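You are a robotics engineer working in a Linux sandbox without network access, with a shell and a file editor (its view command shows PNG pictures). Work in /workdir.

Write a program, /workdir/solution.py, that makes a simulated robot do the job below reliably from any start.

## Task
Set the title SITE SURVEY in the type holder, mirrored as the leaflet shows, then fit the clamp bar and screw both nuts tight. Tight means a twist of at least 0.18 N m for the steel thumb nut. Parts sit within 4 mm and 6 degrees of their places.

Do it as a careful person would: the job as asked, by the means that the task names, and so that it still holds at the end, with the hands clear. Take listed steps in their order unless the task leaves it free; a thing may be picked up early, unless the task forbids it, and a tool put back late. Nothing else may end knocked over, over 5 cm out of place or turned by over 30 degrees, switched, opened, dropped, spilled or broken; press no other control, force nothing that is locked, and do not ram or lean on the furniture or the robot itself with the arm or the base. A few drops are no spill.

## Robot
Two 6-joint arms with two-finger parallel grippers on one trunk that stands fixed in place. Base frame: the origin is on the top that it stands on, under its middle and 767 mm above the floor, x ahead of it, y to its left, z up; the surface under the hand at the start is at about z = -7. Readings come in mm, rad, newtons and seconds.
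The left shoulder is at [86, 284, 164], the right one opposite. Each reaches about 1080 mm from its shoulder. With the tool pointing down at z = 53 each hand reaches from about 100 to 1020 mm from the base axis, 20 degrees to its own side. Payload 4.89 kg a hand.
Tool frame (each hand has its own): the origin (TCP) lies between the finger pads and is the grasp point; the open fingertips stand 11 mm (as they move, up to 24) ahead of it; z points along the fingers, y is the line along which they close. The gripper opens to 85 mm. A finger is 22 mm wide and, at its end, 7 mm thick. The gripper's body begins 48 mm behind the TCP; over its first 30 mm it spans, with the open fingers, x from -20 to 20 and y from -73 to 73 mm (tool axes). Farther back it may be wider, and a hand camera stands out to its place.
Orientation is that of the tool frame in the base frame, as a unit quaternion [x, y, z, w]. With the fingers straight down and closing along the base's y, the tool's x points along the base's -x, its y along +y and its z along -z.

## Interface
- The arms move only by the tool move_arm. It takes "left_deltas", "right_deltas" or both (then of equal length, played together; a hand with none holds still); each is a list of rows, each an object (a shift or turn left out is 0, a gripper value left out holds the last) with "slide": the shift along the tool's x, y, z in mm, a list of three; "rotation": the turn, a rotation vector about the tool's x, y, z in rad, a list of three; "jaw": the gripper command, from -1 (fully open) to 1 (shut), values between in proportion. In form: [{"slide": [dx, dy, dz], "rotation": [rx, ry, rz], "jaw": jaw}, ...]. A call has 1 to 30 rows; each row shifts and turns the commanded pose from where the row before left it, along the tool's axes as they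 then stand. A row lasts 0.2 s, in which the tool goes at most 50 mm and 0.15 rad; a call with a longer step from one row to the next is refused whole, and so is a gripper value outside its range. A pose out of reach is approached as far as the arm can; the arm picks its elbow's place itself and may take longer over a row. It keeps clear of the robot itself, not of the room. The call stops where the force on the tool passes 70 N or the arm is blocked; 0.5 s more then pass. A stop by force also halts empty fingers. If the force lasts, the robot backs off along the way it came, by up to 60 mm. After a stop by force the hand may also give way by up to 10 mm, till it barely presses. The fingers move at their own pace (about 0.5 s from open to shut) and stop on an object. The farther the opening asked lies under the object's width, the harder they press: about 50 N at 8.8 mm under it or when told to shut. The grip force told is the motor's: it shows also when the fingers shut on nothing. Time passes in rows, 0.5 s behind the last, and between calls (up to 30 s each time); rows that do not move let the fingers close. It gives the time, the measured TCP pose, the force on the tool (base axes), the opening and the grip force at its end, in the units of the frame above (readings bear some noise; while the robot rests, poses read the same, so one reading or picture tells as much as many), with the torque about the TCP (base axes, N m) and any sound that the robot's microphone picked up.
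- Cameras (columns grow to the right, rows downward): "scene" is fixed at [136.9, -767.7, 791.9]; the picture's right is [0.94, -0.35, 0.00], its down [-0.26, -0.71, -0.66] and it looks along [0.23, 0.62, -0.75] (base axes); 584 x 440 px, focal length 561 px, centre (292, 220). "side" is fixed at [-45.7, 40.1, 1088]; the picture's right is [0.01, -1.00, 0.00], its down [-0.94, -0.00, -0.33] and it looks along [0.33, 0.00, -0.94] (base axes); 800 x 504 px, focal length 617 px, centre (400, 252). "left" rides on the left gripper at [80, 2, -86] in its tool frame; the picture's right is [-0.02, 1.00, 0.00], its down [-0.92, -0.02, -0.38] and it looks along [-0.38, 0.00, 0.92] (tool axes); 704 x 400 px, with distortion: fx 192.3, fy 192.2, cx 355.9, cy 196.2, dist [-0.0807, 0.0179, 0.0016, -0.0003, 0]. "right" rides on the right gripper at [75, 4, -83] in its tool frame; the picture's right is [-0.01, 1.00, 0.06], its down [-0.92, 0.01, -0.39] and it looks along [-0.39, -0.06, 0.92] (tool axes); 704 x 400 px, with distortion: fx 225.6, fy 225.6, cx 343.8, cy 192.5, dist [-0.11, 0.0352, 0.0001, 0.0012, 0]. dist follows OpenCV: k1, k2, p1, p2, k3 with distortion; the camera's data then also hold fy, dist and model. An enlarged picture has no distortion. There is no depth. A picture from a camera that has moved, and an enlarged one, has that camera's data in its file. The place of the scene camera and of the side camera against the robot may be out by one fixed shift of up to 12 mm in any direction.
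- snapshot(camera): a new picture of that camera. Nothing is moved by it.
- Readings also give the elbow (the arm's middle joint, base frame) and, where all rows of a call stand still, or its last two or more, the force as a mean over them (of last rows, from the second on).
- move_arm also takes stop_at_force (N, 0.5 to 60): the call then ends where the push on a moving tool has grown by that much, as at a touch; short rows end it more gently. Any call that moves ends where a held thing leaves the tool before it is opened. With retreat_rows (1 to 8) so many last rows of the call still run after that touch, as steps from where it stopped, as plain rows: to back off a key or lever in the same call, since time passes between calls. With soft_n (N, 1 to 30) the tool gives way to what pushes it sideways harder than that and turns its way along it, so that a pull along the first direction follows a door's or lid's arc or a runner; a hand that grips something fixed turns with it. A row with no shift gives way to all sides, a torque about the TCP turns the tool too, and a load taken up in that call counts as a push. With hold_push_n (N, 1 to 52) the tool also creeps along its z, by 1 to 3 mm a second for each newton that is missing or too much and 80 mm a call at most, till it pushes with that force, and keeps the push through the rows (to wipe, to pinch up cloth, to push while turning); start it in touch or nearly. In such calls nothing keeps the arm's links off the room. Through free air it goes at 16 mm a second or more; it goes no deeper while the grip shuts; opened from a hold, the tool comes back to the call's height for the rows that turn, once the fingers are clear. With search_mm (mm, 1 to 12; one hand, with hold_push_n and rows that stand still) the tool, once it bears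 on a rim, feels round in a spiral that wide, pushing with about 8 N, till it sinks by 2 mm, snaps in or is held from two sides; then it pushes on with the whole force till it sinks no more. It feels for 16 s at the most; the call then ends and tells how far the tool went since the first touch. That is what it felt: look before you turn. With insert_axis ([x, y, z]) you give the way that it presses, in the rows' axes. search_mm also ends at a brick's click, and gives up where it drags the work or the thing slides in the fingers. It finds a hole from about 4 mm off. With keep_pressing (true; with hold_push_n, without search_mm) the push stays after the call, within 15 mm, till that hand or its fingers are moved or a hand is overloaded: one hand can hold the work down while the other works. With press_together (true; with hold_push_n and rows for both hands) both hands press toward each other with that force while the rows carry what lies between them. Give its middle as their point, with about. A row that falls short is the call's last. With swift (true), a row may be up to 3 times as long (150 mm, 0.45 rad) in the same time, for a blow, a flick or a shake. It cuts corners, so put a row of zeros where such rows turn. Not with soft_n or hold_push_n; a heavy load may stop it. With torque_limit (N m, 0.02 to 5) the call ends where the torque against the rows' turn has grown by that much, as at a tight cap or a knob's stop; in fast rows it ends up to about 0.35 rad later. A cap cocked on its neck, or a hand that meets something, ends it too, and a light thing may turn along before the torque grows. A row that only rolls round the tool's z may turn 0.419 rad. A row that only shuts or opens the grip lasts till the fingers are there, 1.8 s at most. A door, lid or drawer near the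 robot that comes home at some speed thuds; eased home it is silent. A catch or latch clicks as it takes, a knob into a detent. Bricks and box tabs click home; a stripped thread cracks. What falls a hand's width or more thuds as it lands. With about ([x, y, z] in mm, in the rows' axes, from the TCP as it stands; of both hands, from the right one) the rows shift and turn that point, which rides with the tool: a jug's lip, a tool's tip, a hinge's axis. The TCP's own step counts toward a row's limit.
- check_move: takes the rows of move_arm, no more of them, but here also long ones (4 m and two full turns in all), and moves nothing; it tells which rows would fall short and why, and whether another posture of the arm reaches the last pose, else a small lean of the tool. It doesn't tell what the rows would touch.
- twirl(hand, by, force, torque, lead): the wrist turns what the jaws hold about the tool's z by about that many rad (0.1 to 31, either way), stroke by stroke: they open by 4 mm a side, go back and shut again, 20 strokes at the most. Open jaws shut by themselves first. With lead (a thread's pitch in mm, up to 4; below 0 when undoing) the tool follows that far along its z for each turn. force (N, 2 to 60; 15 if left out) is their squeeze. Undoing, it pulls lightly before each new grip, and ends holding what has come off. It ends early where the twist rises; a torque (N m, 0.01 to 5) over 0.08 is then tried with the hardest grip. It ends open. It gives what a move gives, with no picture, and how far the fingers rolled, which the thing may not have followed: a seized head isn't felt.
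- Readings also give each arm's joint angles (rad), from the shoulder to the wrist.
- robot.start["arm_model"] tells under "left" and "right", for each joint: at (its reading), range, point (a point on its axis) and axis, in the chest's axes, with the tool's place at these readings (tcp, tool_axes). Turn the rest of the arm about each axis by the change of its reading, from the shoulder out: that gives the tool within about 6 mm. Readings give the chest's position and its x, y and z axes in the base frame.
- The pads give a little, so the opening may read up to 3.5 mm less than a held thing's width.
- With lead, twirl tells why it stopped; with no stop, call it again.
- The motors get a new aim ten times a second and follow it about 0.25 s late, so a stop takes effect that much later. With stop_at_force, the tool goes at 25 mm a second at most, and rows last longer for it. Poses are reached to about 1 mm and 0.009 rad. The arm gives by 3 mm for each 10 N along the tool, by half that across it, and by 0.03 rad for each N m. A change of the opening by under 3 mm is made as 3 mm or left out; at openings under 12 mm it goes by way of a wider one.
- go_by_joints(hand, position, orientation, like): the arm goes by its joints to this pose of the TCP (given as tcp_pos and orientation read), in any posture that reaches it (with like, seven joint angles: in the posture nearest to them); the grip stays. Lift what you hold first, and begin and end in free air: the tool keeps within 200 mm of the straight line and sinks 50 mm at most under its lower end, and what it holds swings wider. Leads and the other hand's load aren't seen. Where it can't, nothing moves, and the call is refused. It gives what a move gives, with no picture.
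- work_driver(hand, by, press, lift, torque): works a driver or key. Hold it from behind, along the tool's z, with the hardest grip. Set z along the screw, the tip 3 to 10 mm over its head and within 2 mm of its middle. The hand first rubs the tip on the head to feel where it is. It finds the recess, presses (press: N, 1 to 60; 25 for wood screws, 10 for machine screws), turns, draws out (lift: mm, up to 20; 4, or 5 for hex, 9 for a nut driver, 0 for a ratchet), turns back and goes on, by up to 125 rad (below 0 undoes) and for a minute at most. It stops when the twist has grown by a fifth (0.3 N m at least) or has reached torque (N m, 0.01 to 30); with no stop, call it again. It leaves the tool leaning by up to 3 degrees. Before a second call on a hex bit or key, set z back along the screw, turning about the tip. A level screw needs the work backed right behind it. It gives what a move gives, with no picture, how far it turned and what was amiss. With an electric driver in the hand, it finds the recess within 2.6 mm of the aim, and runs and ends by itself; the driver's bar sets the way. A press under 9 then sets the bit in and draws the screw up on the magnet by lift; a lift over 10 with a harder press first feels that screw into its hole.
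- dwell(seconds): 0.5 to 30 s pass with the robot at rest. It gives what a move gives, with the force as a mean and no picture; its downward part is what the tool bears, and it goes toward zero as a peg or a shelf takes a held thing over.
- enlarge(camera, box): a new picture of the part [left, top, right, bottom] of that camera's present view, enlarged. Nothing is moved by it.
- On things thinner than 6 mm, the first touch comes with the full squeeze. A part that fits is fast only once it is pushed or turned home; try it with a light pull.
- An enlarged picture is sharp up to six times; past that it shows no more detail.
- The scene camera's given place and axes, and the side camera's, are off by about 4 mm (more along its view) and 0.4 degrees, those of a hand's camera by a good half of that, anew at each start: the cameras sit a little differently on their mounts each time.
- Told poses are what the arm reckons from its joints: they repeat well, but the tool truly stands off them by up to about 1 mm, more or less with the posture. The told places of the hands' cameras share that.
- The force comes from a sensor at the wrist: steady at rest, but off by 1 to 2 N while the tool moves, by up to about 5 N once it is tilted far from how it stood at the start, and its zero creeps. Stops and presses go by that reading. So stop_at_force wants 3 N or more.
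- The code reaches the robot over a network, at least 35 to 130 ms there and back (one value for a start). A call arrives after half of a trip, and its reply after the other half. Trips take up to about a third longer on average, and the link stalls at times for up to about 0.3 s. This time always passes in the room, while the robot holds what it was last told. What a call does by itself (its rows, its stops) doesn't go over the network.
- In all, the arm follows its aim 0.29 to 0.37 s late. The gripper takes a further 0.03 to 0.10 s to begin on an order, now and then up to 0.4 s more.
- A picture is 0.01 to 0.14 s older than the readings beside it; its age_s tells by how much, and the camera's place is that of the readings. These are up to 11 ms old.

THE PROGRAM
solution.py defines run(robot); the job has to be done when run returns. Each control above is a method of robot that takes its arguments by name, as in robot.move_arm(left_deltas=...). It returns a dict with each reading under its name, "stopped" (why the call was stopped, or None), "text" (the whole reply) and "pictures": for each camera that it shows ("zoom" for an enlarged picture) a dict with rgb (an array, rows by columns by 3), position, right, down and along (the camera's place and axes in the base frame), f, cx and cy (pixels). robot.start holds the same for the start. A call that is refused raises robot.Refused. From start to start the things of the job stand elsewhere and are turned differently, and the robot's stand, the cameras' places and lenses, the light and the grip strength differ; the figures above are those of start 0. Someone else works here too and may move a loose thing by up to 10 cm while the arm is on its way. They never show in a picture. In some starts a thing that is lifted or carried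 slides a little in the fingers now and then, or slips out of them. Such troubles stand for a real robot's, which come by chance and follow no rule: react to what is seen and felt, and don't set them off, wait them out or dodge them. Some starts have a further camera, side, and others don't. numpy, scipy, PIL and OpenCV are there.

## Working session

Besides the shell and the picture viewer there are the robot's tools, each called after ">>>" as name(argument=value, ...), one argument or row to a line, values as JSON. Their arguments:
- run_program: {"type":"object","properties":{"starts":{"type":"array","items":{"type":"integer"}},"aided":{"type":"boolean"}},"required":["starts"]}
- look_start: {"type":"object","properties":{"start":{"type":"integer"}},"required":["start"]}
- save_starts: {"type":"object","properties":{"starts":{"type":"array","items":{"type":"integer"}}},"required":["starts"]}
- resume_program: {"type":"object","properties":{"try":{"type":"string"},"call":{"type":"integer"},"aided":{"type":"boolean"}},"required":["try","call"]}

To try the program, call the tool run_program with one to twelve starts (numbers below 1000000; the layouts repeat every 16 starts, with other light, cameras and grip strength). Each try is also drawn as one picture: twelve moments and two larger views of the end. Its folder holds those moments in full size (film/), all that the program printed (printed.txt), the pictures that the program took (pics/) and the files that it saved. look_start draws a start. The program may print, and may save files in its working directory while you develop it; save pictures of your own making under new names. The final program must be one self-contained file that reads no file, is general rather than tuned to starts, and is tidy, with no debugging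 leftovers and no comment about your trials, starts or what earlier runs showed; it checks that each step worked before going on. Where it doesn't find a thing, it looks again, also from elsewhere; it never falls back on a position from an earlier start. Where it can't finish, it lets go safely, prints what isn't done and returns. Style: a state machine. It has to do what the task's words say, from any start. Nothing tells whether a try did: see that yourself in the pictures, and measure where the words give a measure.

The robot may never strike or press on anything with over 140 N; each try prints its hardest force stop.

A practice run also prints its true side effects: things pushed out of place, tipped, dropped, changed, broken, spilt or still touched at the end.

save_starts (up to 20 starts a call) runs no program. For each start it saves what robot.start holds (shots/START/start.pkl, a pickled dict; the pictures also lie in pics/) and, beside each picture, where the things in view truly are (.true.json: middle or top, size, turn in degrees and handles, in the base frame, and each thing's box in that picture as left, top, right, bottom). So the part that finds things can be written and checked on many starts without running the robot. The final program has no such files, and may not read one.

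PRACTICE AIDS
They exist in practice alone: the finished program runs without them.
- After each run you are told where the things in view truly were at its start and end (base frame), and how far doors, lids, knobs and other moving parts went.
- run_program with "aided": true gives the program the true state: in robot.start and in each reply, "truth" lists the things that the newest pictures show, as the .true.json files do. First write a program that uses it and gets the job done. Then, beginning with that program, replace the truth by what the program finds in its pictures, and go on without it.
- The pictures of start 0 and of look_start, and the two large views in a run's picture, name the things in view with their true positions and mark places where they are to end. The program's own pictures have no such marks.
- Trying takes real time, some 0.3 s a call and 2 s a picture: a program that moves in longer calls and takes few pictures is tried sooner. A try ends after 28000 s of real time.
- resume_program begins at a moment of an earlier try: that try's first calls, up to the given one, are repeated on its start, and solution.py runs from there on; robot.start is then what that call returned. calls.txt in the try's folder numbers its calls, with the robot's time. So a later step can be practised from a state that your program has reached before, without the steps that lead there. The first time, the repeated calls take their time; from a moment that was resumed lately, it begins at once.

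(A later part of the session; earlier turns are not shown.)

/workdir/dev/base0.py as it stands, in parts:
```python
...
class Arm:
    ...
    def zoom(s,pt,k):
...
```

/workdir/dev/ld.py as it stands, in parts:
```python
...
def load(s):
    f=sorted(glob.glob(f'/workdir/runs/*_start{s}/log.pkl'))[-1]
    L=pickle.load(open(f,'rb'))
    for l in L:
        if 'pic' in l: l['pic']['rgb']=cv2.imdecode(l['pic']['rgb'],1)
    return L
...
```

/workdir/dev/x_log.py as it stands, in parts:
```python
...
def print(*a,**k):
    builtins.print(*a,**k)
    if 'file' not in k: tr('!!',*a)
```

View /workdir/pics/a.png

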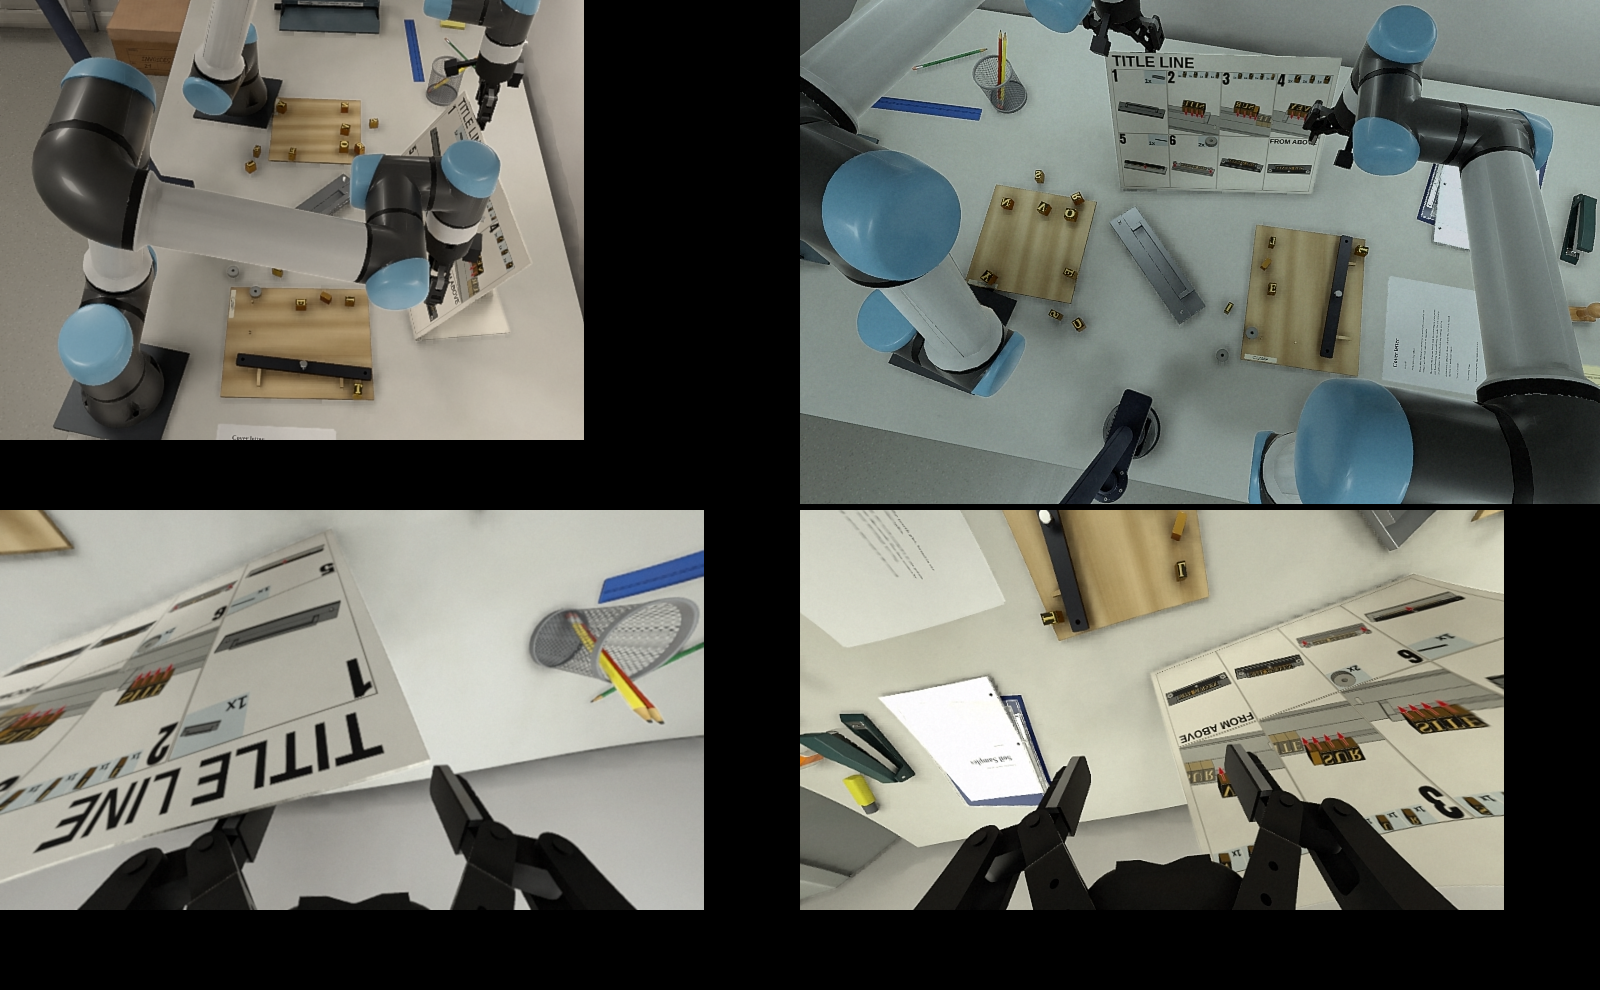

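```bash
cd /workdir/runs; for r in 040_start1105 040_start1108; do echo $r; grep -v " s \(move_arm\|enlarge\|check_move\|twirl\)$" $r/calls.txt | head; grep -n twirl $r/calls.txt | awk '{printf "%s(%s) ", $1,$2}'; echo; ls $r/film; done; cat /workdir/dev/x_log.py; cat /workdir/dev/build.sh
```

```text
040_start1105
716:716(934.0) 719:719(947.3) 722:722(961.0) 725:725(974.4) 728:728(987.6) 731:731(1001.2) 734:734(1014.4) 737:737(1027.7) 740:740(1040.8) 743:743(1054.5) 746:746(1067.9) 749:749(1081.3) 752:752(1094.7) 755:755(1108.0) 758:758(1121.4) 761:761(1134.8) 764:764(1148.1) 767:767(1161.8) 770:770(1181.6) 835:835(1282.0) 838:838(1295.2) 841:841(1308.9) 844:844(1322.0) 847:847(1335.3) 850:850(1348.7) 853:853(1362.2) 856:856(1375.3) 859:859(1388.3) 862:862(1401.5) 865:865(1414.5) 868:868(1427.7) 871:871(1440.8) 874:874(1454.1) 877:877(1467.7) 880:880(1481.3) 883:883(1494.3) 886:886(1507.8) 889:889(1527.6) 
00_0s.png
01_35s.png
02_124s.png
03_179s.png
04_251s.png
05_386s.png
06_534s.png
07_820s.png
08_961s.png
09_1127s.png
10_1393s.png
11_1576s.png
040_start1108
644:644(802.4) 647:647(815.2) 650:650(827.8) 653:653(840.5) 656:656(853.1) 659:659(865.8) 662:662(878.9) 665:665(891.5) 668:668(904.3) 671:671(917.4) 674:674(930.1) 677:677(942.7) 680:680(955.1) 683:683(967.7) 686:686(980.4) 689:689(993.2) 692:692(1005.9) 695:695(1018.2) 698:698(1037.1) 732:732(1088.1) 735:735(1100.8) 738:738(1113.4) 741:741(1126.1) 744:744(1139.0) 747:747(1151.8) 750:750(1164.4) 753:753(1177.0) 756:756(1190.1) 759:759(1202.9) 762:762(1215.9) 765:765(1228.5) 768:768(1240.9) 771:771(1253.5) 774:774(1267.0) 777:777(1279.7) 780:780(1292.7) 783:783(1305.3) 786:786(1324.3) 
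00_0s.png
01_52s.png
02_120s.png
03_181s.png
04_252s.png
05_347s.png
06_435s.png
07_596s.png
08_816s.png
09_1019s.png
10_1191s.png
11_1365s.png


# ---- dev logging
import pickle,time,os,sys
np.set_printoptions(precision=2,suppress=True,linewidth=200)
def pe(p): return np.r_[p.pos,np.degrees(rotvec(p.rot))].round(2)
_F=open('trace.txt','w');_J=[];_N=[0];os.makedirs('v',exist_ok=True)
def tr(*a):
    t=_J[0].arm.readings['time'] if _J else 0
    print('%6.1f'%t,*[('%.2f'%x if isinstance(x,float) else x) for x in a],file=_F,flush=True)
def ids(views): return [v.n for v in views]
def desc(b): return None if b is None else f"{b.name!r} at {b.middle.round(1)} yaw {heading(b.pose.rot[:,0]):.1f} up {b.up.round(2)} sc {b.scale:.3f} score {b.score:.2f}"
def wrapf(owner,name,after):
    f=owner[name] if isinstance(owner,dict) else getattr(owner,name)
    def g(*a,**k):
        r=f(*a,**k);after(r,*a,**k);return r
    if isinstance(owner,dict): owner[name]=g
    else: setattr(owner,name,g)
def _pic(v,arm,*a):
    v.n=_N[0];_N[0]+=1
    pickle.dump(dict(pic=dict(rgb=cv2.imencode('.png',v.rgb)[1],f=v.f,cx=v.centre[0]+.5,cy=v.centre[1]+.5),tool=(v.tool.rot,v.tool.pos),mount=(arm.mount.rot,arm.mount.pos),gap=arm.gap,arm=arm.name,truth=arm.readings.get('truth')),open(f'v/{v.n}.pkl','wb'))
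wrapf(Arm,'picture',_pic)
_C=[0]
def _call(r,arm,control,**k):
    _C[0]+=1
    extra=[l for l in r['text'].split('\n') if not l.startswith(('left_','right_','chest','time','left j','right j','every row','stops so far','truth'))]
    if extra and control!='enlarge': tr('  call',_C[0],control,' | '.join(extra)[:230])
wrapf(Arm,'call',_call)
def _follow(r,arm,path,opening=None,**k): tr('    mv',arm.name[0],len(path)-1,arm.pose.pos.round(1),*(['top',round(max(p.pos[2] for p in path))] if _J[0].load and len(path)>8 else []),'err',pe(path[-1].inverse()@arm.pose),'F',arm.force,*(['off',_J[0].off_seat(_J[0].carried)] if _J[0].load and _J[0].bench.holder else []))
wrapf(Arm,'follow',_follow)
wrapf(Arm,'touch',lambda r,arm,goal,force:tr('  touch',r,arm.pose.pos-goal.pos,arm.force))
wrapf(Arm,'twist',lambda r,arm,*a,**k:tr('  twist',a,r,arm.read('ft_torque'),arm.force,arm.pose.pos,'roll',float(arm.roll(arm.pose))))
wrapf(Arm,'play',lambda r,arm,rows,**k:tr('    tq',float(arm.read('ft_torque')[2]),arm.force) if sys._getframe(2).f_code.co_name=='twist' else 0)
wrapf(Arm,'grip',lambda r,arm,o:tr('    grip',float(o),arm.gap))
_K=[0]
def pack(b): return (b.name,len(b.shape.prisms),b.pose.rot,b.pose.pos,b.scale,b.score)
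def keep(kind,r,body,views,args,others):
    _K[0]+=1;pickle.dump((kind,pack(r),body and pack(body),ids(views),args,[pack(o) for o in others]),open(f'v/fit{_K[0]}.pkl','wb'));return f'#{_K[0]}'
G=globals()
wrapf(G,'true_mount',lambda r,*a:tr('  cal',float(r[1])))
wrapf(G,'identify',lambda r,V,m,s,o:tr('  identify',keep('identify',r,None,V,(m,s),o),ids(V),desc(r),float(likeness(r,V))))
wrapf(G,'locate',lambda r,b,V,sp,an,others=(),growth=0:tr('   locate',keep('locate',r,b,V,(sp,an),others),ids(V),desc(r),pe(b.pose.inverse()@r.pose)))
wrapf(G,'track',lambda r,b,V,sl,sp,an,others=():tr('  track',keep('track',r,b,V,(sl,sp,an),others),ids(V),repr(r.name),float(r.score),pe(b.pose.inverse()@r.pose),*([float(likeness(r,V))] if r.name in WIDTHS else [])))
wrapf(G,'refit',lambda r,b,V,sl,others=():tr('   refit',keep('refit',r,b,V,(sl,),others),ids(V),repr(r.name),float(r.score),pe(b.pose.inverse()@r.pose)) if sys._getframe(2).f_code.co_name!='track' else 0)
wrapf(Job,'see_load',lambda r,j,V:tr('  load firm',bool(r),j.load.middle.round(1),'tilt',float(degrees_between(j.load.pose.rot,j.grasp.hold.rot.T))))
wrapf(Job,'after_setback',lambda r,j,s:tr('  at',j.arm.name,j.arm.pose.pos.round(),'lean',round(degrees_between(j.arm.pose.rot[:,2],-Z)),'roll',round(j.arm.roll(j.arm.pose)),'gap',j.arm.gap,'F',j.arm.force,*(['off',j.off_seat(j.carried)] if j.load and j.bench.holder else [])))
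wrapf(Bench,'likeliest',lambda r,*a:tr('  leads',r and r[0].name,[(*b.middle.round().astype(int).tolist(),round(float(b.scale),2),round(float(b.score),2)) for b in r[:4]]))
wrapf(Bench,'plan_grasp',lambda g,b,p,**k:tr('  grasp',desc(p),g.arm.name,'rest',g.rest,'lean',round(degrees_between(g.tool.rot[:,2],-Z)),'roll',round(g.arm.roll(g.tool)),'play',round(g.opening-g.width),'room',float(b.obstacles([t for t in b.things() if t is not p]).room(g.arm,g.tool,g.opening)),'rough',float(roughness(g))))
def _state(name):
    f=getattr(Job,name)
    def g(self):
        tr(name.upper(),self.bench.seated,'call',_C[0],'cpu',round(time.process_time()));return f(self)
    setattr(Job,name,g)
for _s in State:
    if _s is not State.END: _state(_s.name.lower())
wrapf(Job,'__init__',lambda r,j,robot:_J.append(j))
import builtins
def print(*a,**k):
    builtins.print(*a,**k)
    if 'file' not in k: tr('!!',*a)
#!/bin/bash
cd /workdir/dev; cat s[0-9]*_*.py "$@" > ../solution.py
```

View /workdir/runs/040_start1108/film.png

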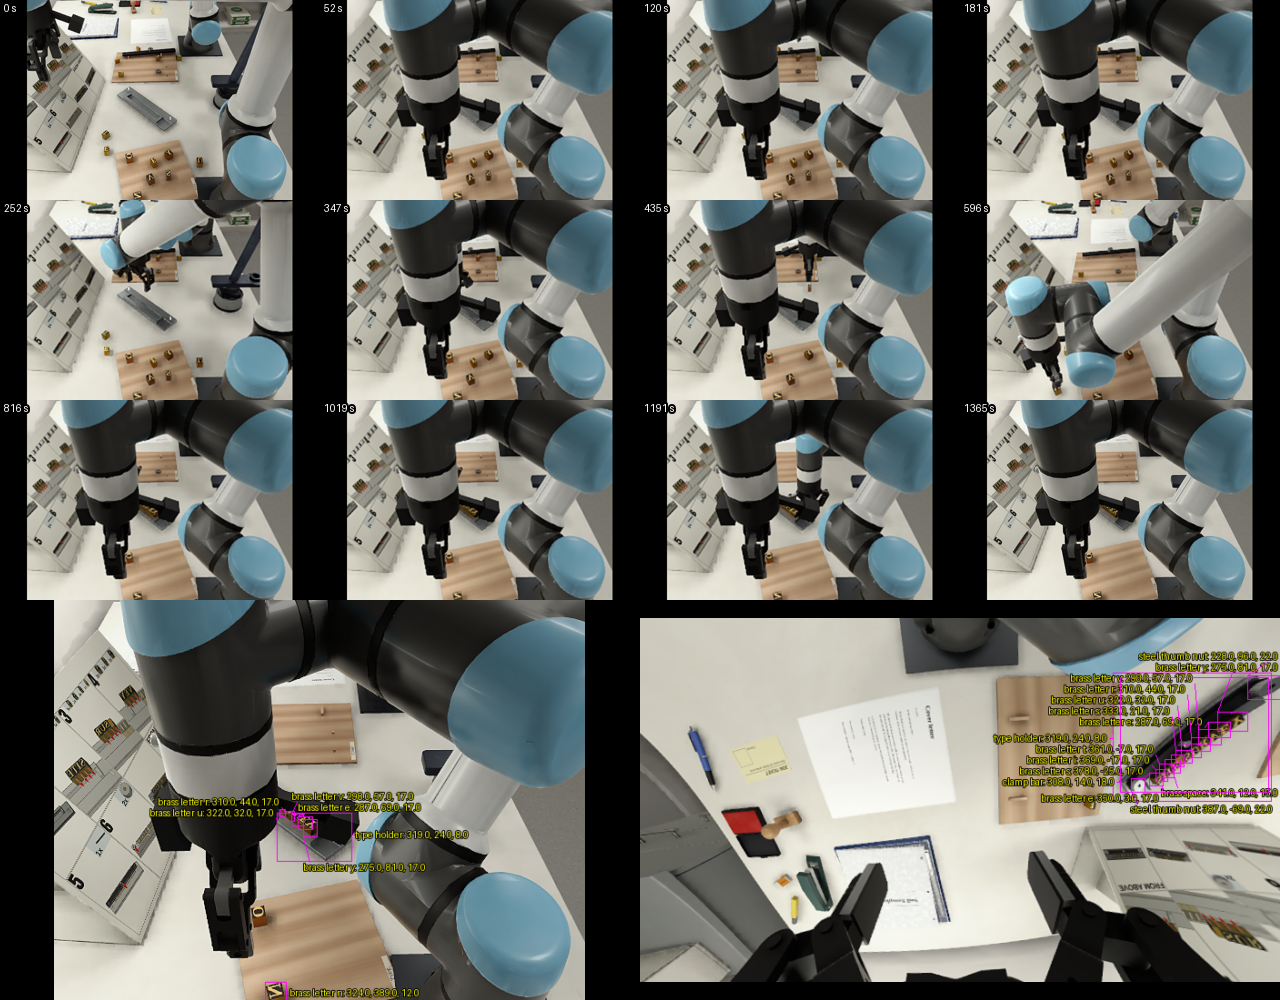

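```bash
cd /workdir/runs; grep -m2 "stops so far" 030_start1042/trace.txt; grep -B12 -A12 -m1 "stops so far" 030_start1042/trace.txt | cut -c1-260; echo; awk '$1>=600 && $1<=645 {printf "%s:%s:%s ", $1,$2,substr($4,1,2)}' 040_start1108/calls.txt; echo; echo;  awk '$1>=696 && $1<=733 {printf "%s:%s:%s ", $1,$2,substr($4,1,2)}' 040_start1108/calls.txt; echo; echo; awk '$1>=780 {printf "%s:%s:%s ", $1,$2,substr($4,1,2)}' 040_start1108/calls.txt
```

```text
1111.9   call 773 move_arm stops so far: 1, the hardest at 70 N | stopped in row 4 (right hand): the force on the tool passed its limit at 70 N (the readings are from after the stop); the commanded pose is now the measured one
1115.9   call 774 move_arm stops so far: 1, the hardest at 70 N
1103.8     mv r 6 [ 464.5 -294.5   28.4] err [-0.02  0.25  0.56  0.11  0.    0.02] F [-0.3  0.  -1. ]
1105.0     grip 10.19 21.90
1106.5     mv r 4 [ 464.2 -294.3   74.3] err [ 0.3   0.3  -0.5  -0.   -0.11  0.  ] F [-0.4  0.3 -0.7] off [ -6.17 199.11  29.15]
1106.5 PLACE_NUT 13 call 768 cpu 108
1108.3     mv r 5 [471.5 -95.2  78.7] err [ 0.19  0.17  0.4   0.21  0.15 -0.15] F [-0.2  0.1 -0.9] off [ 0.27  0.04 33.55]
1108.3    refit #156 [205] 'nut' 0.92 [ 0.1  -0.38  0.    0.02 -0.9  -0.01]
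1108.3   load firm True [ 0.  -0.5 22.9] tilt 0.91
1108.3    locate #157 [205] 'holder' at [ 366.6 -103.3   11.6] yaw 176.5 up [-0.  0.  1.] sc 0.944 score 0.69 [-1.4   0.92  0.    0.   -0.    0.46]
1108.3   track #158 [205] 'holder' 0.63 [-1.17  0.35 -0.    0.   -0.    0.15]
1108.3    refit #159 [205] 'holder' 0.60 [-0.27  0.01 -0.    0.   -0.    0.04]
1108.3    refit #160 [205] 'holder' 0.89 [ 0.28  0.12  0.    0.   -0.   -0.  ]
1110.6     mv r 6 [472.6 -95.2  53.5] err [ 0.01 -0.01  0.09  0.09  0.13 -0.04] F [-0.8  0.  -0.4] off [0.05 0.09 8.35]
1111.9   call 773 move_arm stops so far: 1, the hardest at 70 N | stopped in row 4 (right hand): the force on the tool passed its limit at 70 N (the readings are from after the stop); the commanded pose is now the measured one
1111.9   touch True [-0.51 -0.02  6.11] [ 0.  -0.1 -0.6]
1111.9 START_NUT 13 call 773 cpu 108
1115.9   call 774 move_arm stops so far: 1, the hardest at 70 N
1115.9     mv r 16 [472.8 -95.3  49.9] top 51 err [0.15 0.68 1.3  0.31 0.08 0.08] F [-1.1  0.   5. ] off [ 0.55 -0.35  4.75]
1117.0   call 775 move_arm stops so far: 1, the hardest at 70 N
1117.8   call 776 move_arm stops so far: 1, the hardest at 70 N
1117.8 !! START_NUT: the thumb nut has not caught the thread.
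1117.8   at right [471. -95.  50.] lean 0 roll -133 gap 21.90 F [-2.5  0.3 -2.3] off [ 2.54 -0.22  4.65]
1117.8 RECOVER 13 call 776 cpu 108
1118.9   call 777 move_arm stops so far: 1, the hardest at 70 N
1118.9     mv r 2 [470.4 -94.9  78.8] err [ 0.24 -0.51  0.49  0.07 -0.09 -0.  ] F [-0.2 -0.1 -0.9] off [ 3.01 -0.56 33.65]
1118.9 PUT_DOWN 13 call 777 cpu 108

600:735.7:mo 601:737.3:mo 602:738.8:mo 603:738.8:en 604:738.9:en 605:740.1:en 606:740.2:en 607:745.5:ch 608:747.9:mo 609:748.0:en 610:748.8:mo 611:750.5:mo 612:751.7:mo 613:753.1:mo 614:754.5:ch 615:756.3:mo 616:756.3:en 617:758.2:mo 618:761.9:mo 619:763.1:mo 620:764.4:mo 621:764.5:ch 622:766.1:mo 623:766.2:en 624:766.3:ch 625:769.1:mo 626:769.2:en 627:770.7:ch 628:772.3:mo 629:772.4:en 630:773.2:mo 631:774.9:mo 632:776.1:mo 633:777.4:mo 634:777.6:ch 635:780.0:mo 636:780.0:en 637:782.5:mo 638:783.6:mo 639:787.6:mo 640:788.6:mo 641:789.4:mo 642:790.8:mo 643:794.6:mo 644:802.4:tw 645:803.5:mo 

696:1019.5:mo 697:1023.3:mo 698:1037.1:tw 699:1038.1:mo 700:1040.7:mo 701:1042.0:mo 702:1043.6:mo 703:1044.4:mo 704:1045.3:mo 705:1046.1:mo 706:1046.9:mo 707:1047.8:mo 708:1049.4:mo 709:1050.6:mo 710:1052.1:mo 711:1052.1:en 712:1052.8:en 713:1054.1:ch 714:1055.6:mo 715:1055.6:en 716:1056.5:mo 717:1058.3:mo 718:1059.6:mo 719:1060.8:mo 720:1061.0:ch 721:1063.1:mo 722:1063.2:en 723:1065.5:mo 724:1066.6:mo 725:1067.6:mo 726:1068.9:mo 727:1072.9:mo 728:1073.9:mo 729:1074.7:mo 730:1076.5:mo 731:1080.3:mo 732:1088.1:tw 733:1089.2:mo 

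780:1292.7:tw 781:1293.7:mo 782:1297.5:mo 783:1305.3:tw 784:1306.3:mo 785:1310.2:mo 786:1324.3:tw 787:1325.5:mo 788:1328.2:mo 789:1329.4:mo 790:1331.0:mo 791:1331.9:mo 792:1332.7:mo 793:1333.5:mo 794:1334.4:mo 795:1335.2:mo 796:1336.0:mo 797:1336.9:mo 798:1337.8:mo 799:1338.6:mo 800:1339.5:mo 801:1341.1:mo 802:1343.0:mo 803:1344.2:mo 804:1344.3:en 805:1344.9:en 806:1345.2:ch 807:1346.8:mo 808:1346.8:en 809:1347.0:ch 810:1349.8:mo 811:1349.9:en 812:1350.0:ch 813:1351.7:mo 814:1351.8:en 815:1351.9:ch 816:1354.8:mo 817:1354.8:en 818:1354.9:ch 819:1356.3:mo 820:1356.4:en 821:1361.6:ch 822:1364.6:mo 
```

```bash
cd /workdir; grep -h "passed its limit" runs/*/trace.txt | cut -c1-200 | head -20; cat > solution.py <<'E'
def run(robot):
    print([l for l in robot.start['text'].split('\n') if 'stop' in l or 'force:' in l or 'tcp_pos' in l])
E
awk '$1>=696 && $1<=717 || $1>=770 && $1<=836 {printf "%s:%s:%s ", $1,$2,substr($4,1,2)}' runs/040_start1105/calls.txt
```

```text
1111.9   call 773 move_arm stops so far: 1, the hardest at 70 N | stopped in row 4 (right hand): the force on the tool passed its limit at 70 N (the readings are from after the stop); the commanded po
696:894.6:en 697:896.0:en 698:896.2:en 699:898.0:ch 700:899.9:mo 701:900.1:en 702:901.1:mo 703:902.9:mo 704:904.4:mo 705:906.0:mo 706:906.3:ch 707:909.5:mo 708:909.7:en 709:913.0:mo 710:914.2:mo 711:918.3:mo 712:919.5:mo 713:920.5:mo 714:922.0:mo 715:925.9:mo 716:934.0:tw 717:935.3:mo 770:1181.6:tw 771:1182.9:mo 772:1185.7:mo 773:1187.1:mo 774:1188.8:mo 775:1189.8:mo 776:1190.8:mo 777:1191.7:mo 778:1192.8:mo 779:1193.7:mo 780:1194.7:mo 781:1195.7:mo 782:1196.6:mo 783:1197.6:mo 784:1198.5:mo 785:1199.5:mo 786:1200.5:mo 787:1201.4:mo 788:1202.4:mo 789:1203.4:mo 790:1204.3:mo 791:1206.1:mo 792:1207.8:mo 793:1209.2:mo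 794:1209.4:en 795:1210.1:en 796:1212.9:ch 797:1219.7:mo 798:1221.5:mo 799:1221.6:en 800:1222.6:mo 801:1224.4:mo 802:1225.8:mo 803:1227.1:mo 804:1228.6:ch 805:1230.6:mo 806:1230.7:en 807:1232.7:mo 808:1236.2:mo 809:1238.0:mo 810:1239.7:mo 811:1239.9:ch 812:1241.1:mo 813:1241.2:en 814:1241.5:ch 815:1248.2:mo 816:1249.6:mo 817:1249.8:en 818:1251.3:ch 819:1252.5:mo 820:1252.7:en 821:1253.7:mo 822:1255.4:mo 823:1256.8:mo 824:1258.3:mo 825:1258.6:ch 826:1260.6:mo 827:1260.7:en 828:1263.3:mo 829:1264.6:mo 830:1268.9:mo 831:1270.1:mo 832:1271.0:mo 833:1272.5:mo 834:1273.9:mo 835:1282.0:tw 836:1283.1:mo 
```

>>> resume_program(
  try="040_start1108",
  call=638,
)

```text
start 1108: the program ran to its end; ended at 784 s after 0 calls; force stops 1, the hardest at 70 N; side effects: th nut2 is still touched; picture: runs/043_start1108/film.png
truly, at the start (base frame, mm): type holder middle [314.0, 27.0, 8.0], turned -46.0 degrees; brass letter s middle [239.0, 323.0, 12.0], turned 6.0 degrees; brass letter i middle [360.0, -379.0, 6.0], turned 37.0 degrees; brass letter t middle [442.0, 165.0, 6.0], turned -39.0 degrees; brass letter e middle [430.0, 230.0, 6.0], turned 1.0 degrees; brass space middle [451.0, -269.0, 10.0], turned -58.0 degrees; brass letter s middle [265.0, -286.0, 12.0], turned 162.0 degrees; brass letter u middle [143.0, 277.0, 6.0], turned 2.0 degrees; brass letter r middle [167.0, -294.0, 6.0], turned -82.0 degrees; brass letter v middle [290.0, 335.0, 12.0], turned 26.0 degrees; brass letter e middle [281.0, 280.0, 12.0], turned 28.0 degrees; brass letter y middle [235.0, 252.0, 12.0], turned -143.0 degrees; clamp bar middle [307.0, -339.0, 17.0], turned -172.0 degrees; steel thumb nut middle [264.0, -191.0, 5.0], turned 59.0 degrees; steel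 thumb nut middle [301.0, -382.0, -1.0], turned 38.0 degrees; type leaflet middle [614.0, 65.0, 137.0], turned -95.0 degrees
truly, at the end (base frame, mm): type holder middle [320.0, 24.0, 8.0], turned -46.0 degrees; brass letter s middle [380.0, -25.0, 17.0], turned -46.0 degrees; brass letter i middle [371.0, -17.0, 17.0], turned -46.0 degrees; brass letter t middle [363.0, -7.0, 17.0], turned -46.0 degrees; brass letter e middle [289.0, 69.0, 17.0], turned -46.0 degrees; brass space middle [343.0, 12.0, 15.0], turned -46.0 degrees; brass letter s middle [335.0, 21.0, 17.0], turned -46.0 degrees; brass letter u middle [324.0, 33.0, 17.0], turned -46.0 degrees; brass letter r middle [312.0, 45.0, 17.0], turned -46.0 degrees; brass letter v middle [300.0, 57.0, 17.0], turned -46.0 degrees; brass letter e middle [352.0, 3.0, 17.0], turned -46.0 degrees; brass letter y middle [277.0, 81.0, 17.0], turned -46.0 degrees; clamp bar middle [310.0, 14.0, 18.0], turned -46.0 degrees; steel thumb nut middle [264.0, -191.0, 5.0], turned 59.0 degrees; steel thumb nut middle [389.0, -69.0, 29.0], turned 82.0 degrees; brass letter l middle [423.0, -165.0, 12.0], turned -93.0 degrees
truly, parts that move: old report foot prong turns from 0 (shut) to 90 (open) degrees: 90 at the start, 90 to 90 on the way, 90 at the end
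['left_tcp_pos: [329.4, 449.8, 300.7]', 'left_force: [0.7, -0.6, 0.1]', 'left_grasp_force: 0.1', 'right_tcp_pos: [389.5, -68.1, 51.6]', 'right_force: [-0.4, -1.4, -0.9]', 'right_grasp_force: 59.5', 'stops so far: 1, the hardest at 70 N', "stopped in row 3 (right hand): the force on the tool changed by as much as was asked; the commanded pose now lies on the row's line, as far along as the tool got"]
```

```bash
cd /workdir; awk '$1>=225 && $1<=612 {d=$2-p; if ($4=="move_arm") printf "%s:%.1f ", $1,d; else if ($4=="enlarge") printf "E "; else printf "| "} {p=$2}' runs/040_start1108/calls.txt
```

```text
225:2.7 E 227:0.9 228:1.6 229:1.3 230:1.4 | 232:2.8 E 234:1.1 E 236:1.9 237:2.3 238:1.4 239:0.8 240:1.7 241:1.2 E E | 245:3.1 | 247:1.9 E 249:0.9 250:1.6 251:1.3 252:1.2 | 254:3.3 E 256:1.3 E 258:1.9 259:2.3 260:1.4 261:1.6 262:1.3 E E | 266:1.7 E 268:0.9 269:1.8 270:1.3 271:1.2 | 273:1.6 E 275:1.1 E 277:2.0 278:2.2 279:1.4 280:0.9 281:1.0 282:1.7 283:1.4 E E | 287:3.0 | 289:2.1 E 291:0.9 292:1.8 293:1.3 294:1.6 | 296:3.4 E 298:1.3 E 300:1.9 301:2.2 302:1.5 303:0.8 304:0.8 305:2.1 306:1.4 E E | 310:3.0 | 312:2.4 E 314:0.9 315:1.6 316:1.0 317:1.1 318:1.2 319:1.5 | 321:1.9 E 323:1.4 E 325:1.9 326:2.2 327:1.3 328:0.8 329:1.6 330:1.3 E E | 334:3.1 E 336:0.9 337:1.8 338:1.3 339:1.4 | 341:1.6 E 343:1.9 344:3.6 345:1.3 346:1.2 | 348:1.1 E | 351:2.9 E | 354:4.9 E 356:0.9 357:1.6 358:1.2 359:1.5 | 361:6.3 E 363:1.2 E 365:1.9 366:2.2 367:1.3 368:0.8 369:1.0 370:1.7 371:1.4 E E | 375:3.0 | 377:4.7 E 379:0.9 380:1.8 381:1.3 382:1.4 | 384:1.8 E 386:1.9 387:3.9 388:1.2 389:1.2 | 391:1.5 E | 394:2.8 E | 397:1.0 E 399:0.9 400:1.6 401:1.2 402:1.6 | 404:1.4 E 406:1.2 E 408:1.9 409:2.3 410:1.4 411:0.8 412:2.1 413:1.3 E E | 417:2.8 | 419:4.7 E 421:0.9 422:1.9 423:1.2 424:1.4 | 426:1.7 E 428:1.9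 429:3.8 430:1.2 431:1.3 | 433:1.5 E | 436:2.8 E | 439:6.7 440:1.6 E 442:0.8 443:1.9 444:1.2 445:1.4 | 447:1.8 E 449:1.3 E 451:1.9 452:2.2 453:1.4 454:0.9 455:1.2 456:1.3 E E | 460:3.2 | 462:1.8 E 464:0.9 465:1.8 466:1.2 467:1.5 | 469:1.4 E 471:1.9 472:3.7 473:1.2 474:1.3 | 476:1.6 E | 479:2.8 E | 482:2.7 E 484:0.9 485:1.9 486:1.0 487:1.7 488:1.4 | 490:2.8 E 492:1.5 E 494:1.9 495:2.3 496:1.4 497:0.8 498:1.7 499:1.2 E E | 503:1.9 E 505:0.8 506:1.7 507:1.2 508:1.3 | 510:1.9 E 512:1.3 E | 515:1.3 E 517:1.9 518:3.4 519:1.3 520:1.4 | 522:1.6 E | 525:2.8 E | 528:3.2 E 530:0.9 531:1.6 532:1.2 533:1.5 | 535:1.3 E 537:1.3 E 539:1.9 540:2.2 541:2.1 542:1.2 543:1.4 E E | 547:1.6 E 549:0.9 550:1.7 551:1.4 552:1.5 | 554:1.6 E 556:1.9 557:3.6 558:1.3 559:1.2 | 561:1.6 E | 564:2.8 E | 567:5.4 E 569:0.9 570:1.8 571:1.3 572:1.4 | 574:3.3 E 576:1.3 E 578:1.9 579:2.3 580:0.8 581:1.6 582:1.2 E E | 586:2.6 | 588:2.8 E E 591:1.2 592:1.7 593:1.4 594:1.4 | 596:4.4 E E 599:3.4 600:3.7 601:1.6 602:1.5 E E E E | 608:2.4 E 610:0.8 611:1.7 612:1.2 
```

>>> resume_program(
  try="040_start1108",
  call=420,
)

```text
start 1108: the program ran to its end; ended at 519 s after 0 calls; force stops 0; side effects: none; picture: runs/044_start1108/film.png
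truly, at the start (base frame, mm): type holder middle [314.0, 27.0, 8.0], turned -46.0 degrees; brass letter s middle [239.0, 323.0, 12.0], turned 6.0 degrees; brass letter i middle [360.0, -379.0, 6.0], turned 37.0 degrees; brass letter t middle [442.0, 165.0, 6.0], turned -39.0 degrees; brass letter e middle [430.0, 230.0, 6.0], turned 1.0 degrees; brass space middle [451.0, -269.0, 10.0], turned -58.0 degrees; brass letter s middle [265.0, -286.0, 12.0], turned 162.0 degrees; brass letter u middle [143.0, 277.0, 6.0], turned 2.0 degrees; brass letter r middle [167.0, -294.0, 6.0], turned -82.0 degrees; brass letter v middle [290.0, 335.0, 12.0], turned 26.0 degrees; brass letter e middle [281.0, 280.0, 12.0], turned 28.0 degrees; brass letter y middle [235.0, 252.0, 12.0], turned -143.0 degrees; clamp bar middle [307.0, -339.0, 17.0], turned -172.0 degrees; steel thumb nut middle [264.0, -191.0, 5.0], turned 59.0 degrees; steel thumb nut middle [301.0, -382.0, -1.0], turned 38.0 degrees; type leaflet middle [614.0, 65.0, 137.0], turned -95.0 degrees
truly, at the end (base frame, mm): type holder middle [320.0, 24.0, 8.0], turned -46.0 degrees; brass letter s middle [379.0, -25.0, 17.0], turned -46.0 degrees; brass letter i middle [371.0, -17.0, 17.0], turned -46.0 degrees; brass letter t middle [363.0, -7.0, 17.0], turned -46.0 degrees; brass letter e middle [430.0, 230.0, 6.0], turned 1.0 degrees; brass space middle [343.0, 13.0, 15.0], turned -46.0 degrees; brass letter s middle [335.0, 22.0, 17.0], turned -46.0 degrees; brass letter u middle [324.0, 33.0, 17.0], turned -46.0 degrees; brass letter r middle [167.0, -294.0, 6.0], turned -82.0 degrees; brass letter v middle [290.0, 335.0, 12.0], turned 26.0 degrees; brass letter e middle [352.0, 3.0, 17.0], turned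 -46.0 degrees; brass letter y middle [235.0, 252.0, 12.0], turned -143.0 degrees; clamp bar middle [307.0, -339.0, 17.0], turned -172.0 degrees; steel thumb nut middle [264.0, -191.0, 5.0], turned 59.0 degrees; steel thumb nut middle [301.0, -382.0, -1.0], turned 38.0 degrees; clamp board middle [321.0, -245.0, 0.0], turned -90.0 degrees
truly, parts that move: old report foot prong turns from 0 (shut) to 90 (open) degrees: 90 at the start, 90 to 90 on the way, 90 at the end
[]
```

>>> resume_program(
  try="040_start1108",
  call=557,
)

```text
start 1108: the program ran to its end; ended at 679 s after 0 calls; force stops 0; side effects: th sort11 is still touched; picture: runs/045_start1108/film.png
truly, at the start (base frame, mm): type holder middle [314.0, 27.0, 8.0], turned -46.0 degrees; brass letter s middle [239.0, 323.0, 12.0], turned 6.0 degrees; brass letter i middle [360.0, -379.0, 6.0], turned 37.0 degrees; brass letter t middle [442.0, 165.0, 6.0], turned -39.0 degrees; brass letter e middle [430.0, 230.0, 6.0], turned 1.0 degrees; brass space middle [451.0, -269.0, 10.0], turned -58.0 degrees; brass letter s middle [265.0, -286.0, 12.0], turned 162.0 degrees; brass letter u middle [143.0, 277.0, 6.0], turned 2.0 degrees; brass letter r middle [167.0, -294.0, 6.0], turned -82.0 degrees; brass letter v middle [290.0, 335.0, 12.0], turned 26.0 degrees; brass letter e middle [281.0, 280.0, 12.0], turned 28.0 degrees; brass letter y middle [235.0, 252.0, 12.0], turned -143.0 degrees; clamp bar middle [307.0, -339.0, 17.0], turned -172.0 degrees; steel thumb nut middle [264.0, -191.0, 5.0], turned 59.0 degrees; steel thumb nut middle [301.0, -382.0, -1.0], turned 38.0 degrees; type leaflet middle [614.0, 65.0, 137.0], turned -95.0 degrees
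truly, at the end (base frame, mm): type holder middle [320.0, 24.0, 8.0], turned -46.0 degrees; brass letter s middle [379.0, -25.0, 17.0], turned -46.0 degrees; brass letter i middle [371.0, -17.0, 17.0], turned -46.0 degrees; brass letter t middle [363.0, -7.0, 17.0], turned -46.0 degrees; brass letter e middle [289.0, 69.0, 17.0], turned -46.0 degrees; brass space middle [343.0, 12.0, 15.0], turned -46.0 degrees; brass letter s middle [335.0, 22.0, 17.0], turned -46.0 degrees; brass letter u middle [324.0, 33.0, 17.0], turned -46.0 degrees; brass letter r middle [312.0, 45.0, 17.0], turned -46.0 degrees; brass letter v middle [300.0, 57.0, 17.0], turned -46.0 degrees; brass letter e middle [352.0, 3.0, 17.0], turned -46.0 degrees; brass letter y middle [359.0, 161.0, 6.0], turned -150.0 degrees; clamp bar middle [307.0, -339.0, 17.0], turned -172.0 degrees; steel thumb nut middle [264.0, -191.0, 5.0], turned 59.0 degrees; steel thumb nut middle [301.0, -382.0, -1.0], turned 38.0 degrees; brass letter o middle [355.0, 263.0, 12.0], turned -77.0 degrees
['left_tcp_pos: [360.9, 159.0, 31.1]', 'left_force: [1.4, -1.7, 0.3]', 'left_grasp_force: 60.1', 'right_tcp_pos: [329.3, -450.0, 299.7]', 'right_force: [0.9, 0.1, -0.3]', 'right_grasp_force: 0.0', "stopped in row 16 (left hand): the force on the tool changed by as much as was asked; the commanded pose now lies on the row's line, as far along as the tool got"]
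```

>>> resume_program(
  try="040_start1108",
  call=618,
)

```text
start 1108: the program ran to its end; ended at 760 s after 0 calls; force stops 0; side effects: none; picture: runs/046_start1108/film.png
truly, at the start (base frame, mm): type holder middle [314.0, 27.0, 8.0], turned -46.0 degrees; brass letter s middle [239.0, 323.0, 12.0], turned 6.0 degrees; brass letter i middle [360.0, -379.0, 6.0], turned 37.0 degrees; brass letter t middle [442.0, 165.0, 6.0], turned -39.0 degrees; brass letter e middle [430.0, 230.0, 6.0], turned 1.0 degrees; brass space middle [451.0, -269.0, 10.0], turned -58.0 degrees; brass letter s middle [265.0, -286.0, 12.0], turned 162.0 degrees; brass letter u middle [143.0, 277.0, 6.0], turned 2.0 degrees; brass letter r middle [167.0, -294.0, 6.0], turned -82.0 degrees; brass letter v middle [290.0, 335.0, 12.0], turned 26.0 degrees; brass letter e middle [281.0, 280.0, 12.0], turned 28.0 degrees; brass letter y middle [235.0, 252.0, 12.0], turned -143.0 degrees; clamp bar middle [307.0, -339.0, 17.0], turned -172.0 degrees; steel thumb nut middle [264.0, -191.0, 5.0], turned 59.0 degrees; steel thumb nut middle [301.0, -382.0, -1.0], turned 38.0 degrees; type leaflet middle [614.0, 65.0, 137.0], turned -95.0 degrees
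truly, at the end (base frame, mm): type holder middle [321.0, 24.0, 8.0], turned -46.0 degrees; brass letter s middle [380.0, -25.0, 17.0], turned -46.0 degrees; brass letter i middle [371.0, -16.0, 17.0], turned -46.0 degrees; brass letter t middle [363.0, -7.0, 17.0], turned -46.0 degrees; brass letter e middle [289.0, 69.0, 17.0], turned -46.0 degrees; brass space middle [343.0, 13.0, 15.0], turned -46.0 degrees; brass letter s middle [335.0, 22.0, 17.0], turned -46.0 degrees; brass letter u middle [324.0, 33.0, 17.0], turned -46.0 degrees; brass letter r middle [313.0, 45.0, 17.0], turned -46.0 degrees; brass letter v middle [301.0, 58.0, 17.0], turned -46.0 degrees; brass letter e middle [352.0, 4.0, 17.0], turned -46.0 degrees; brass letter y middle [277.0, 82.0, 17.0], turned -46.0 degrees; clamp bar middle [309.0, 14.0, 18.0], turned -46.0 degrees; steel thumb nut middle [264.0, -191.0, 5.0], turned 59.0 degrees; steel thumb nut middle [301.0, -382.0, -1.0], turned 38.0 degrees; old report foot prong middle [534.0, -525.0, 4.0], turned to 90.0 degrees (shut 0.0, open 90.0)
truly, parts that move: old report fastener flap turns from 0 (shut) to 100 (open) degrees: -0 at the start, -0 to -0 on the way, -0 at the end; old report foot prong turns from 0 (shut) to 90 (open) degrees: 90 at the start, 90 to 90 on the way, 90 at the end
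['left_tcp_pos: [329.1, 449.9, 303.2]', 'left_force: [0.3, -1.9, -0.3]', 'left_grasp_force: 0.1', 'right_tcp_pos: [501.3, -394.4, 26.5]', 'right_force: [0.1, 0.1, 0.0]', 'right_grasp_force: 0.0']
```

```bash
cd /workdir; python3 - <<'E'
import cv2,numpy as np,glob,json
d='runs/040_start1108/pics/'
fs=[f for f in sorted(glob.glob(d+'*zoom.png')) if 603<=int(f.split('/')[-1].split('_')[0])<=640]
ims=[]
for f in fs:
    j=json.load(open(f[:-3]+'json'));print(f,j['position'],j['along'])
    i=cv2.resize(cv2.imread(f),(440,250));cv2.putText(i,f.split('/')[-1],(3,18),0,.6,(0,0,255),2);ims.append(i)
while len(ims)%3: ims.append(ims[0]*0)
cv2.imwrite('pics/a.png',np.vstack([np.hstack(ims[i:i+3]) for i in range(0,len(ims),3)]))
E
tail -5 runs/046_start1108/calls.txt; tail -3 runs/043_start1108/calls.txt
```

```text
runs/040_start1108/pics/604_zoom.png [308.9, 218.0, 153.1] [0.2705, -0.2456, -0.9308]
runs/040_start1108/pics/607_zoom.png [302.3, 107.9, 152.9] [0.2436, 0.2672, -0.9323]
runs/040_start1108/pics/610_zoom.png [428.7, 202.9, 160.0] [-0.2842, -0.2269, -0.9315]
runs/040_start1108/pics/618_zoom.png [247.4, 107.6, 170.0] [0.2956, -0.2212, -0.9293]
runs/040_start1108/pics/620_zoom.png [216.1, 138.5, 160.4] [0.2947, -0.2214, -0.9296]
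runs/040_start1108/pics/626_zoom.png [218.4, 136.8, 169.7] [0.3013, -0.2285, -0.9257]
runs/040_start1108/pics/627_zoom.png [218.4, 136.8, 169.5] [0.3009, -0.2282, -0.9259]
runs/040_start1108/pics/632_zoom.png [298.9, -254.7, 168.7] [0.0188, -0.3901, -0.9205]
runs/040_start1108/pics/633_zoom.png [298.7, -254.6, 168.5] [0.019, -0.3899, -0.9206]
runs/040_start1108/pics/640_zoom.png [248.0, -42.4, 168.5] [0.2908, 0.2377, -0.9267]
614 751.7 s check_move
615 753.4 s move_arm
616 753.4 s enlarge
617 755.4 s move_arm
618 760.4 s move_arm
636 780.0 s enlarge
637 782.5 s move_arm
638 783.6 s move_arm
```

View /workdir/pics/a.png

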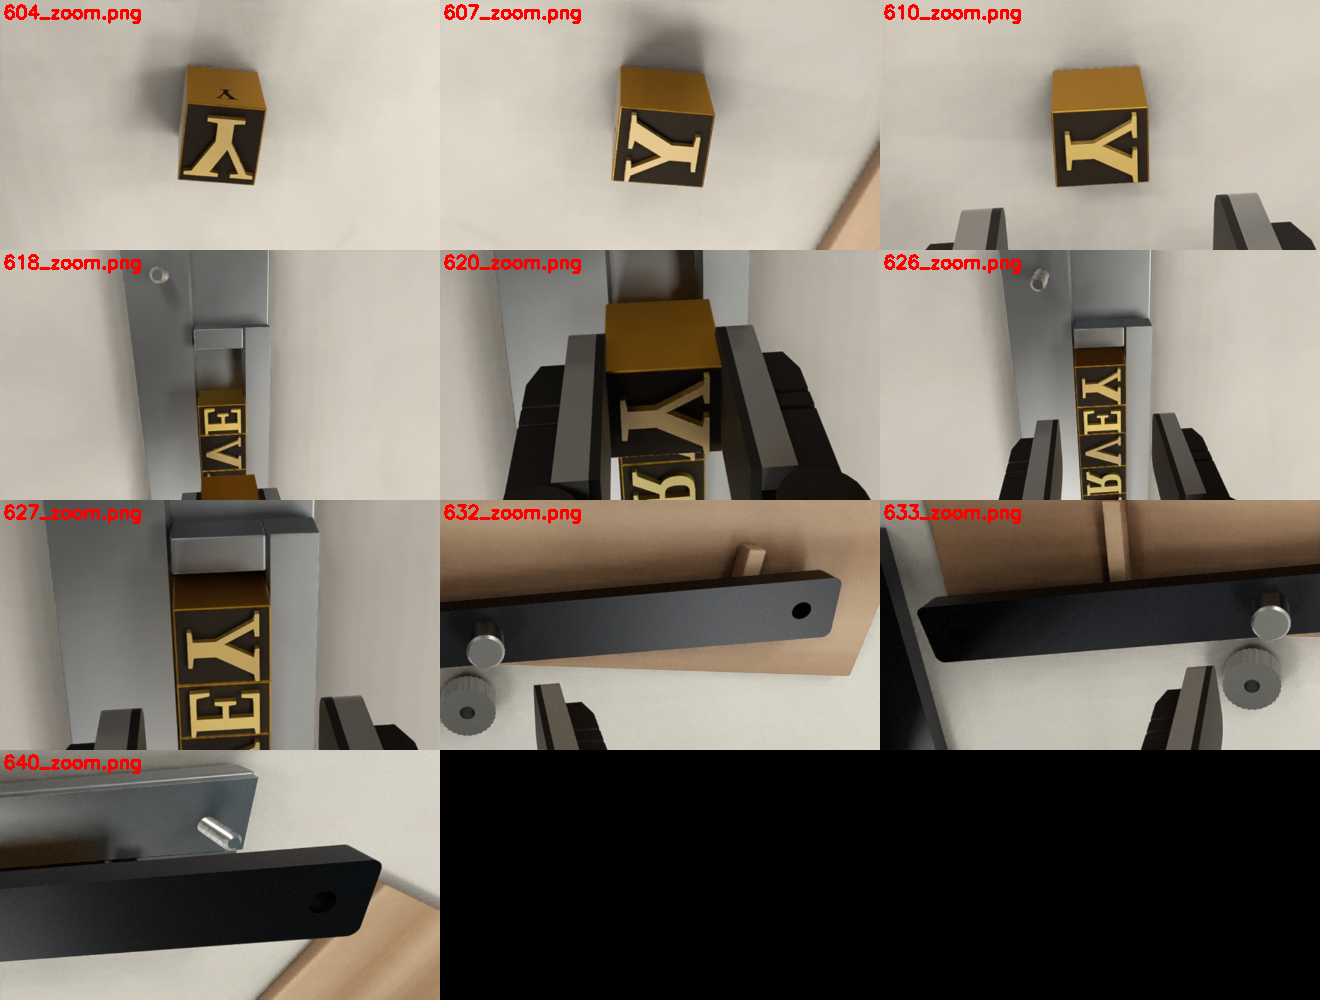

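```bash
cd /workdir; python3 - <<'E'
import cv2,numpy as np,glob,json
d='runs/040_start1108/pics/'
fs=[f for f in sorted(glob.glob(d+'*.png')) if 641<=int(f.split('/')[-1].split('_')[0])<=700]
ims=[]
for f in fs:
    j=json.load(open(f[:-3]+'json'));print(f,j['position'],j['along'])
    i=cv2.resize(cv2.imread(f),(440,250));cv2.putText(i,f.split('/')[-1],(3,18),0,.6,(0,0,255),2);ims.append(i)
while len(ims)%3: ims.append(ims[0]*0)
cv2.imwrite('pics/a.png',np.vstack([np.hstack(ims[i:i+3]) for i in range(0,len(ims),3)]))
E
diff <(head -618 runs/040_start1108/calls.txt) runs/046_start1108/calls.txt | head -8;  diff <(head -638 runs/040_start1108/calls.txt) runs/043_start1108/calls.txt | head -5; diff <(head -557 runs/040_start1108/calls.txt) runs/045_start1108/calls.txt | head -5
```

```text
runs/040_start1108/pics/641_zoom.png [248.0, -42.3, 168.3] [0.2905, 0.2376, -0.9269]
runs/040_start1108/pics/647_zoom.png [246.4, -41.9, 169.6] [0.3015, 0.2436, -0.9218]
runs/040_start1108/pics/648_zoom.png [246.4, -41.9, 169.6] [0.3014, 0.2436, -0.9218]
runs/040_start1108/pics/649_zoom.png [246.5, -41.8, 169.6] [0.3014, 0.2435, -0.9218]
runs/040_start1108/pics/650_zoom.png [246.5, -41.8, 169.6] [0.3014, 0.2435, -0.9218]
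runs/040_start1108/pics/653_zoom.png [288.9, -416.6, 166.3] [0.0536, 0.0936, -0.9942]
runs/040_start1108/pics/660_zoom.png [484.7, -446.0, 168.3] [0.0594, 0.0831, -0.9948]
runs/040_start1108/pics/667_zoom.png [476.2, -476.8, 149.0] [0.1261, 0.3456, -0.9298]
runs/040_start1108/pics/670_zoom.png [423.5, -376.1, 148.3] [0.3468, -0.1272, -0.9292]
runs/040_start1108/pics/673_zoom.png [432.0, -356.7, 151.7] [0.3039, -0.2095, -0.9293]
runs/040_start1108/pics/681_zoom.png [311.2, -92.1, 163.1] [0.3585, 0.0958, -0.9286]
557,618c557,618
< 557 679.2 s move_arm
< 558 680.5 s move_arm
< 559 681.7 s move_arm
< 560 681.8 s check_move
< 561 683.4 s move_arm
< 562 683.5 s enlarge
< 563 683.6 s check_move
455,473c455,473
< 455 565.2 s move_arm
< 456 566.5 s move_arm
< 457 566.5 s enlarge
< 458 566.9 s enlarge
```

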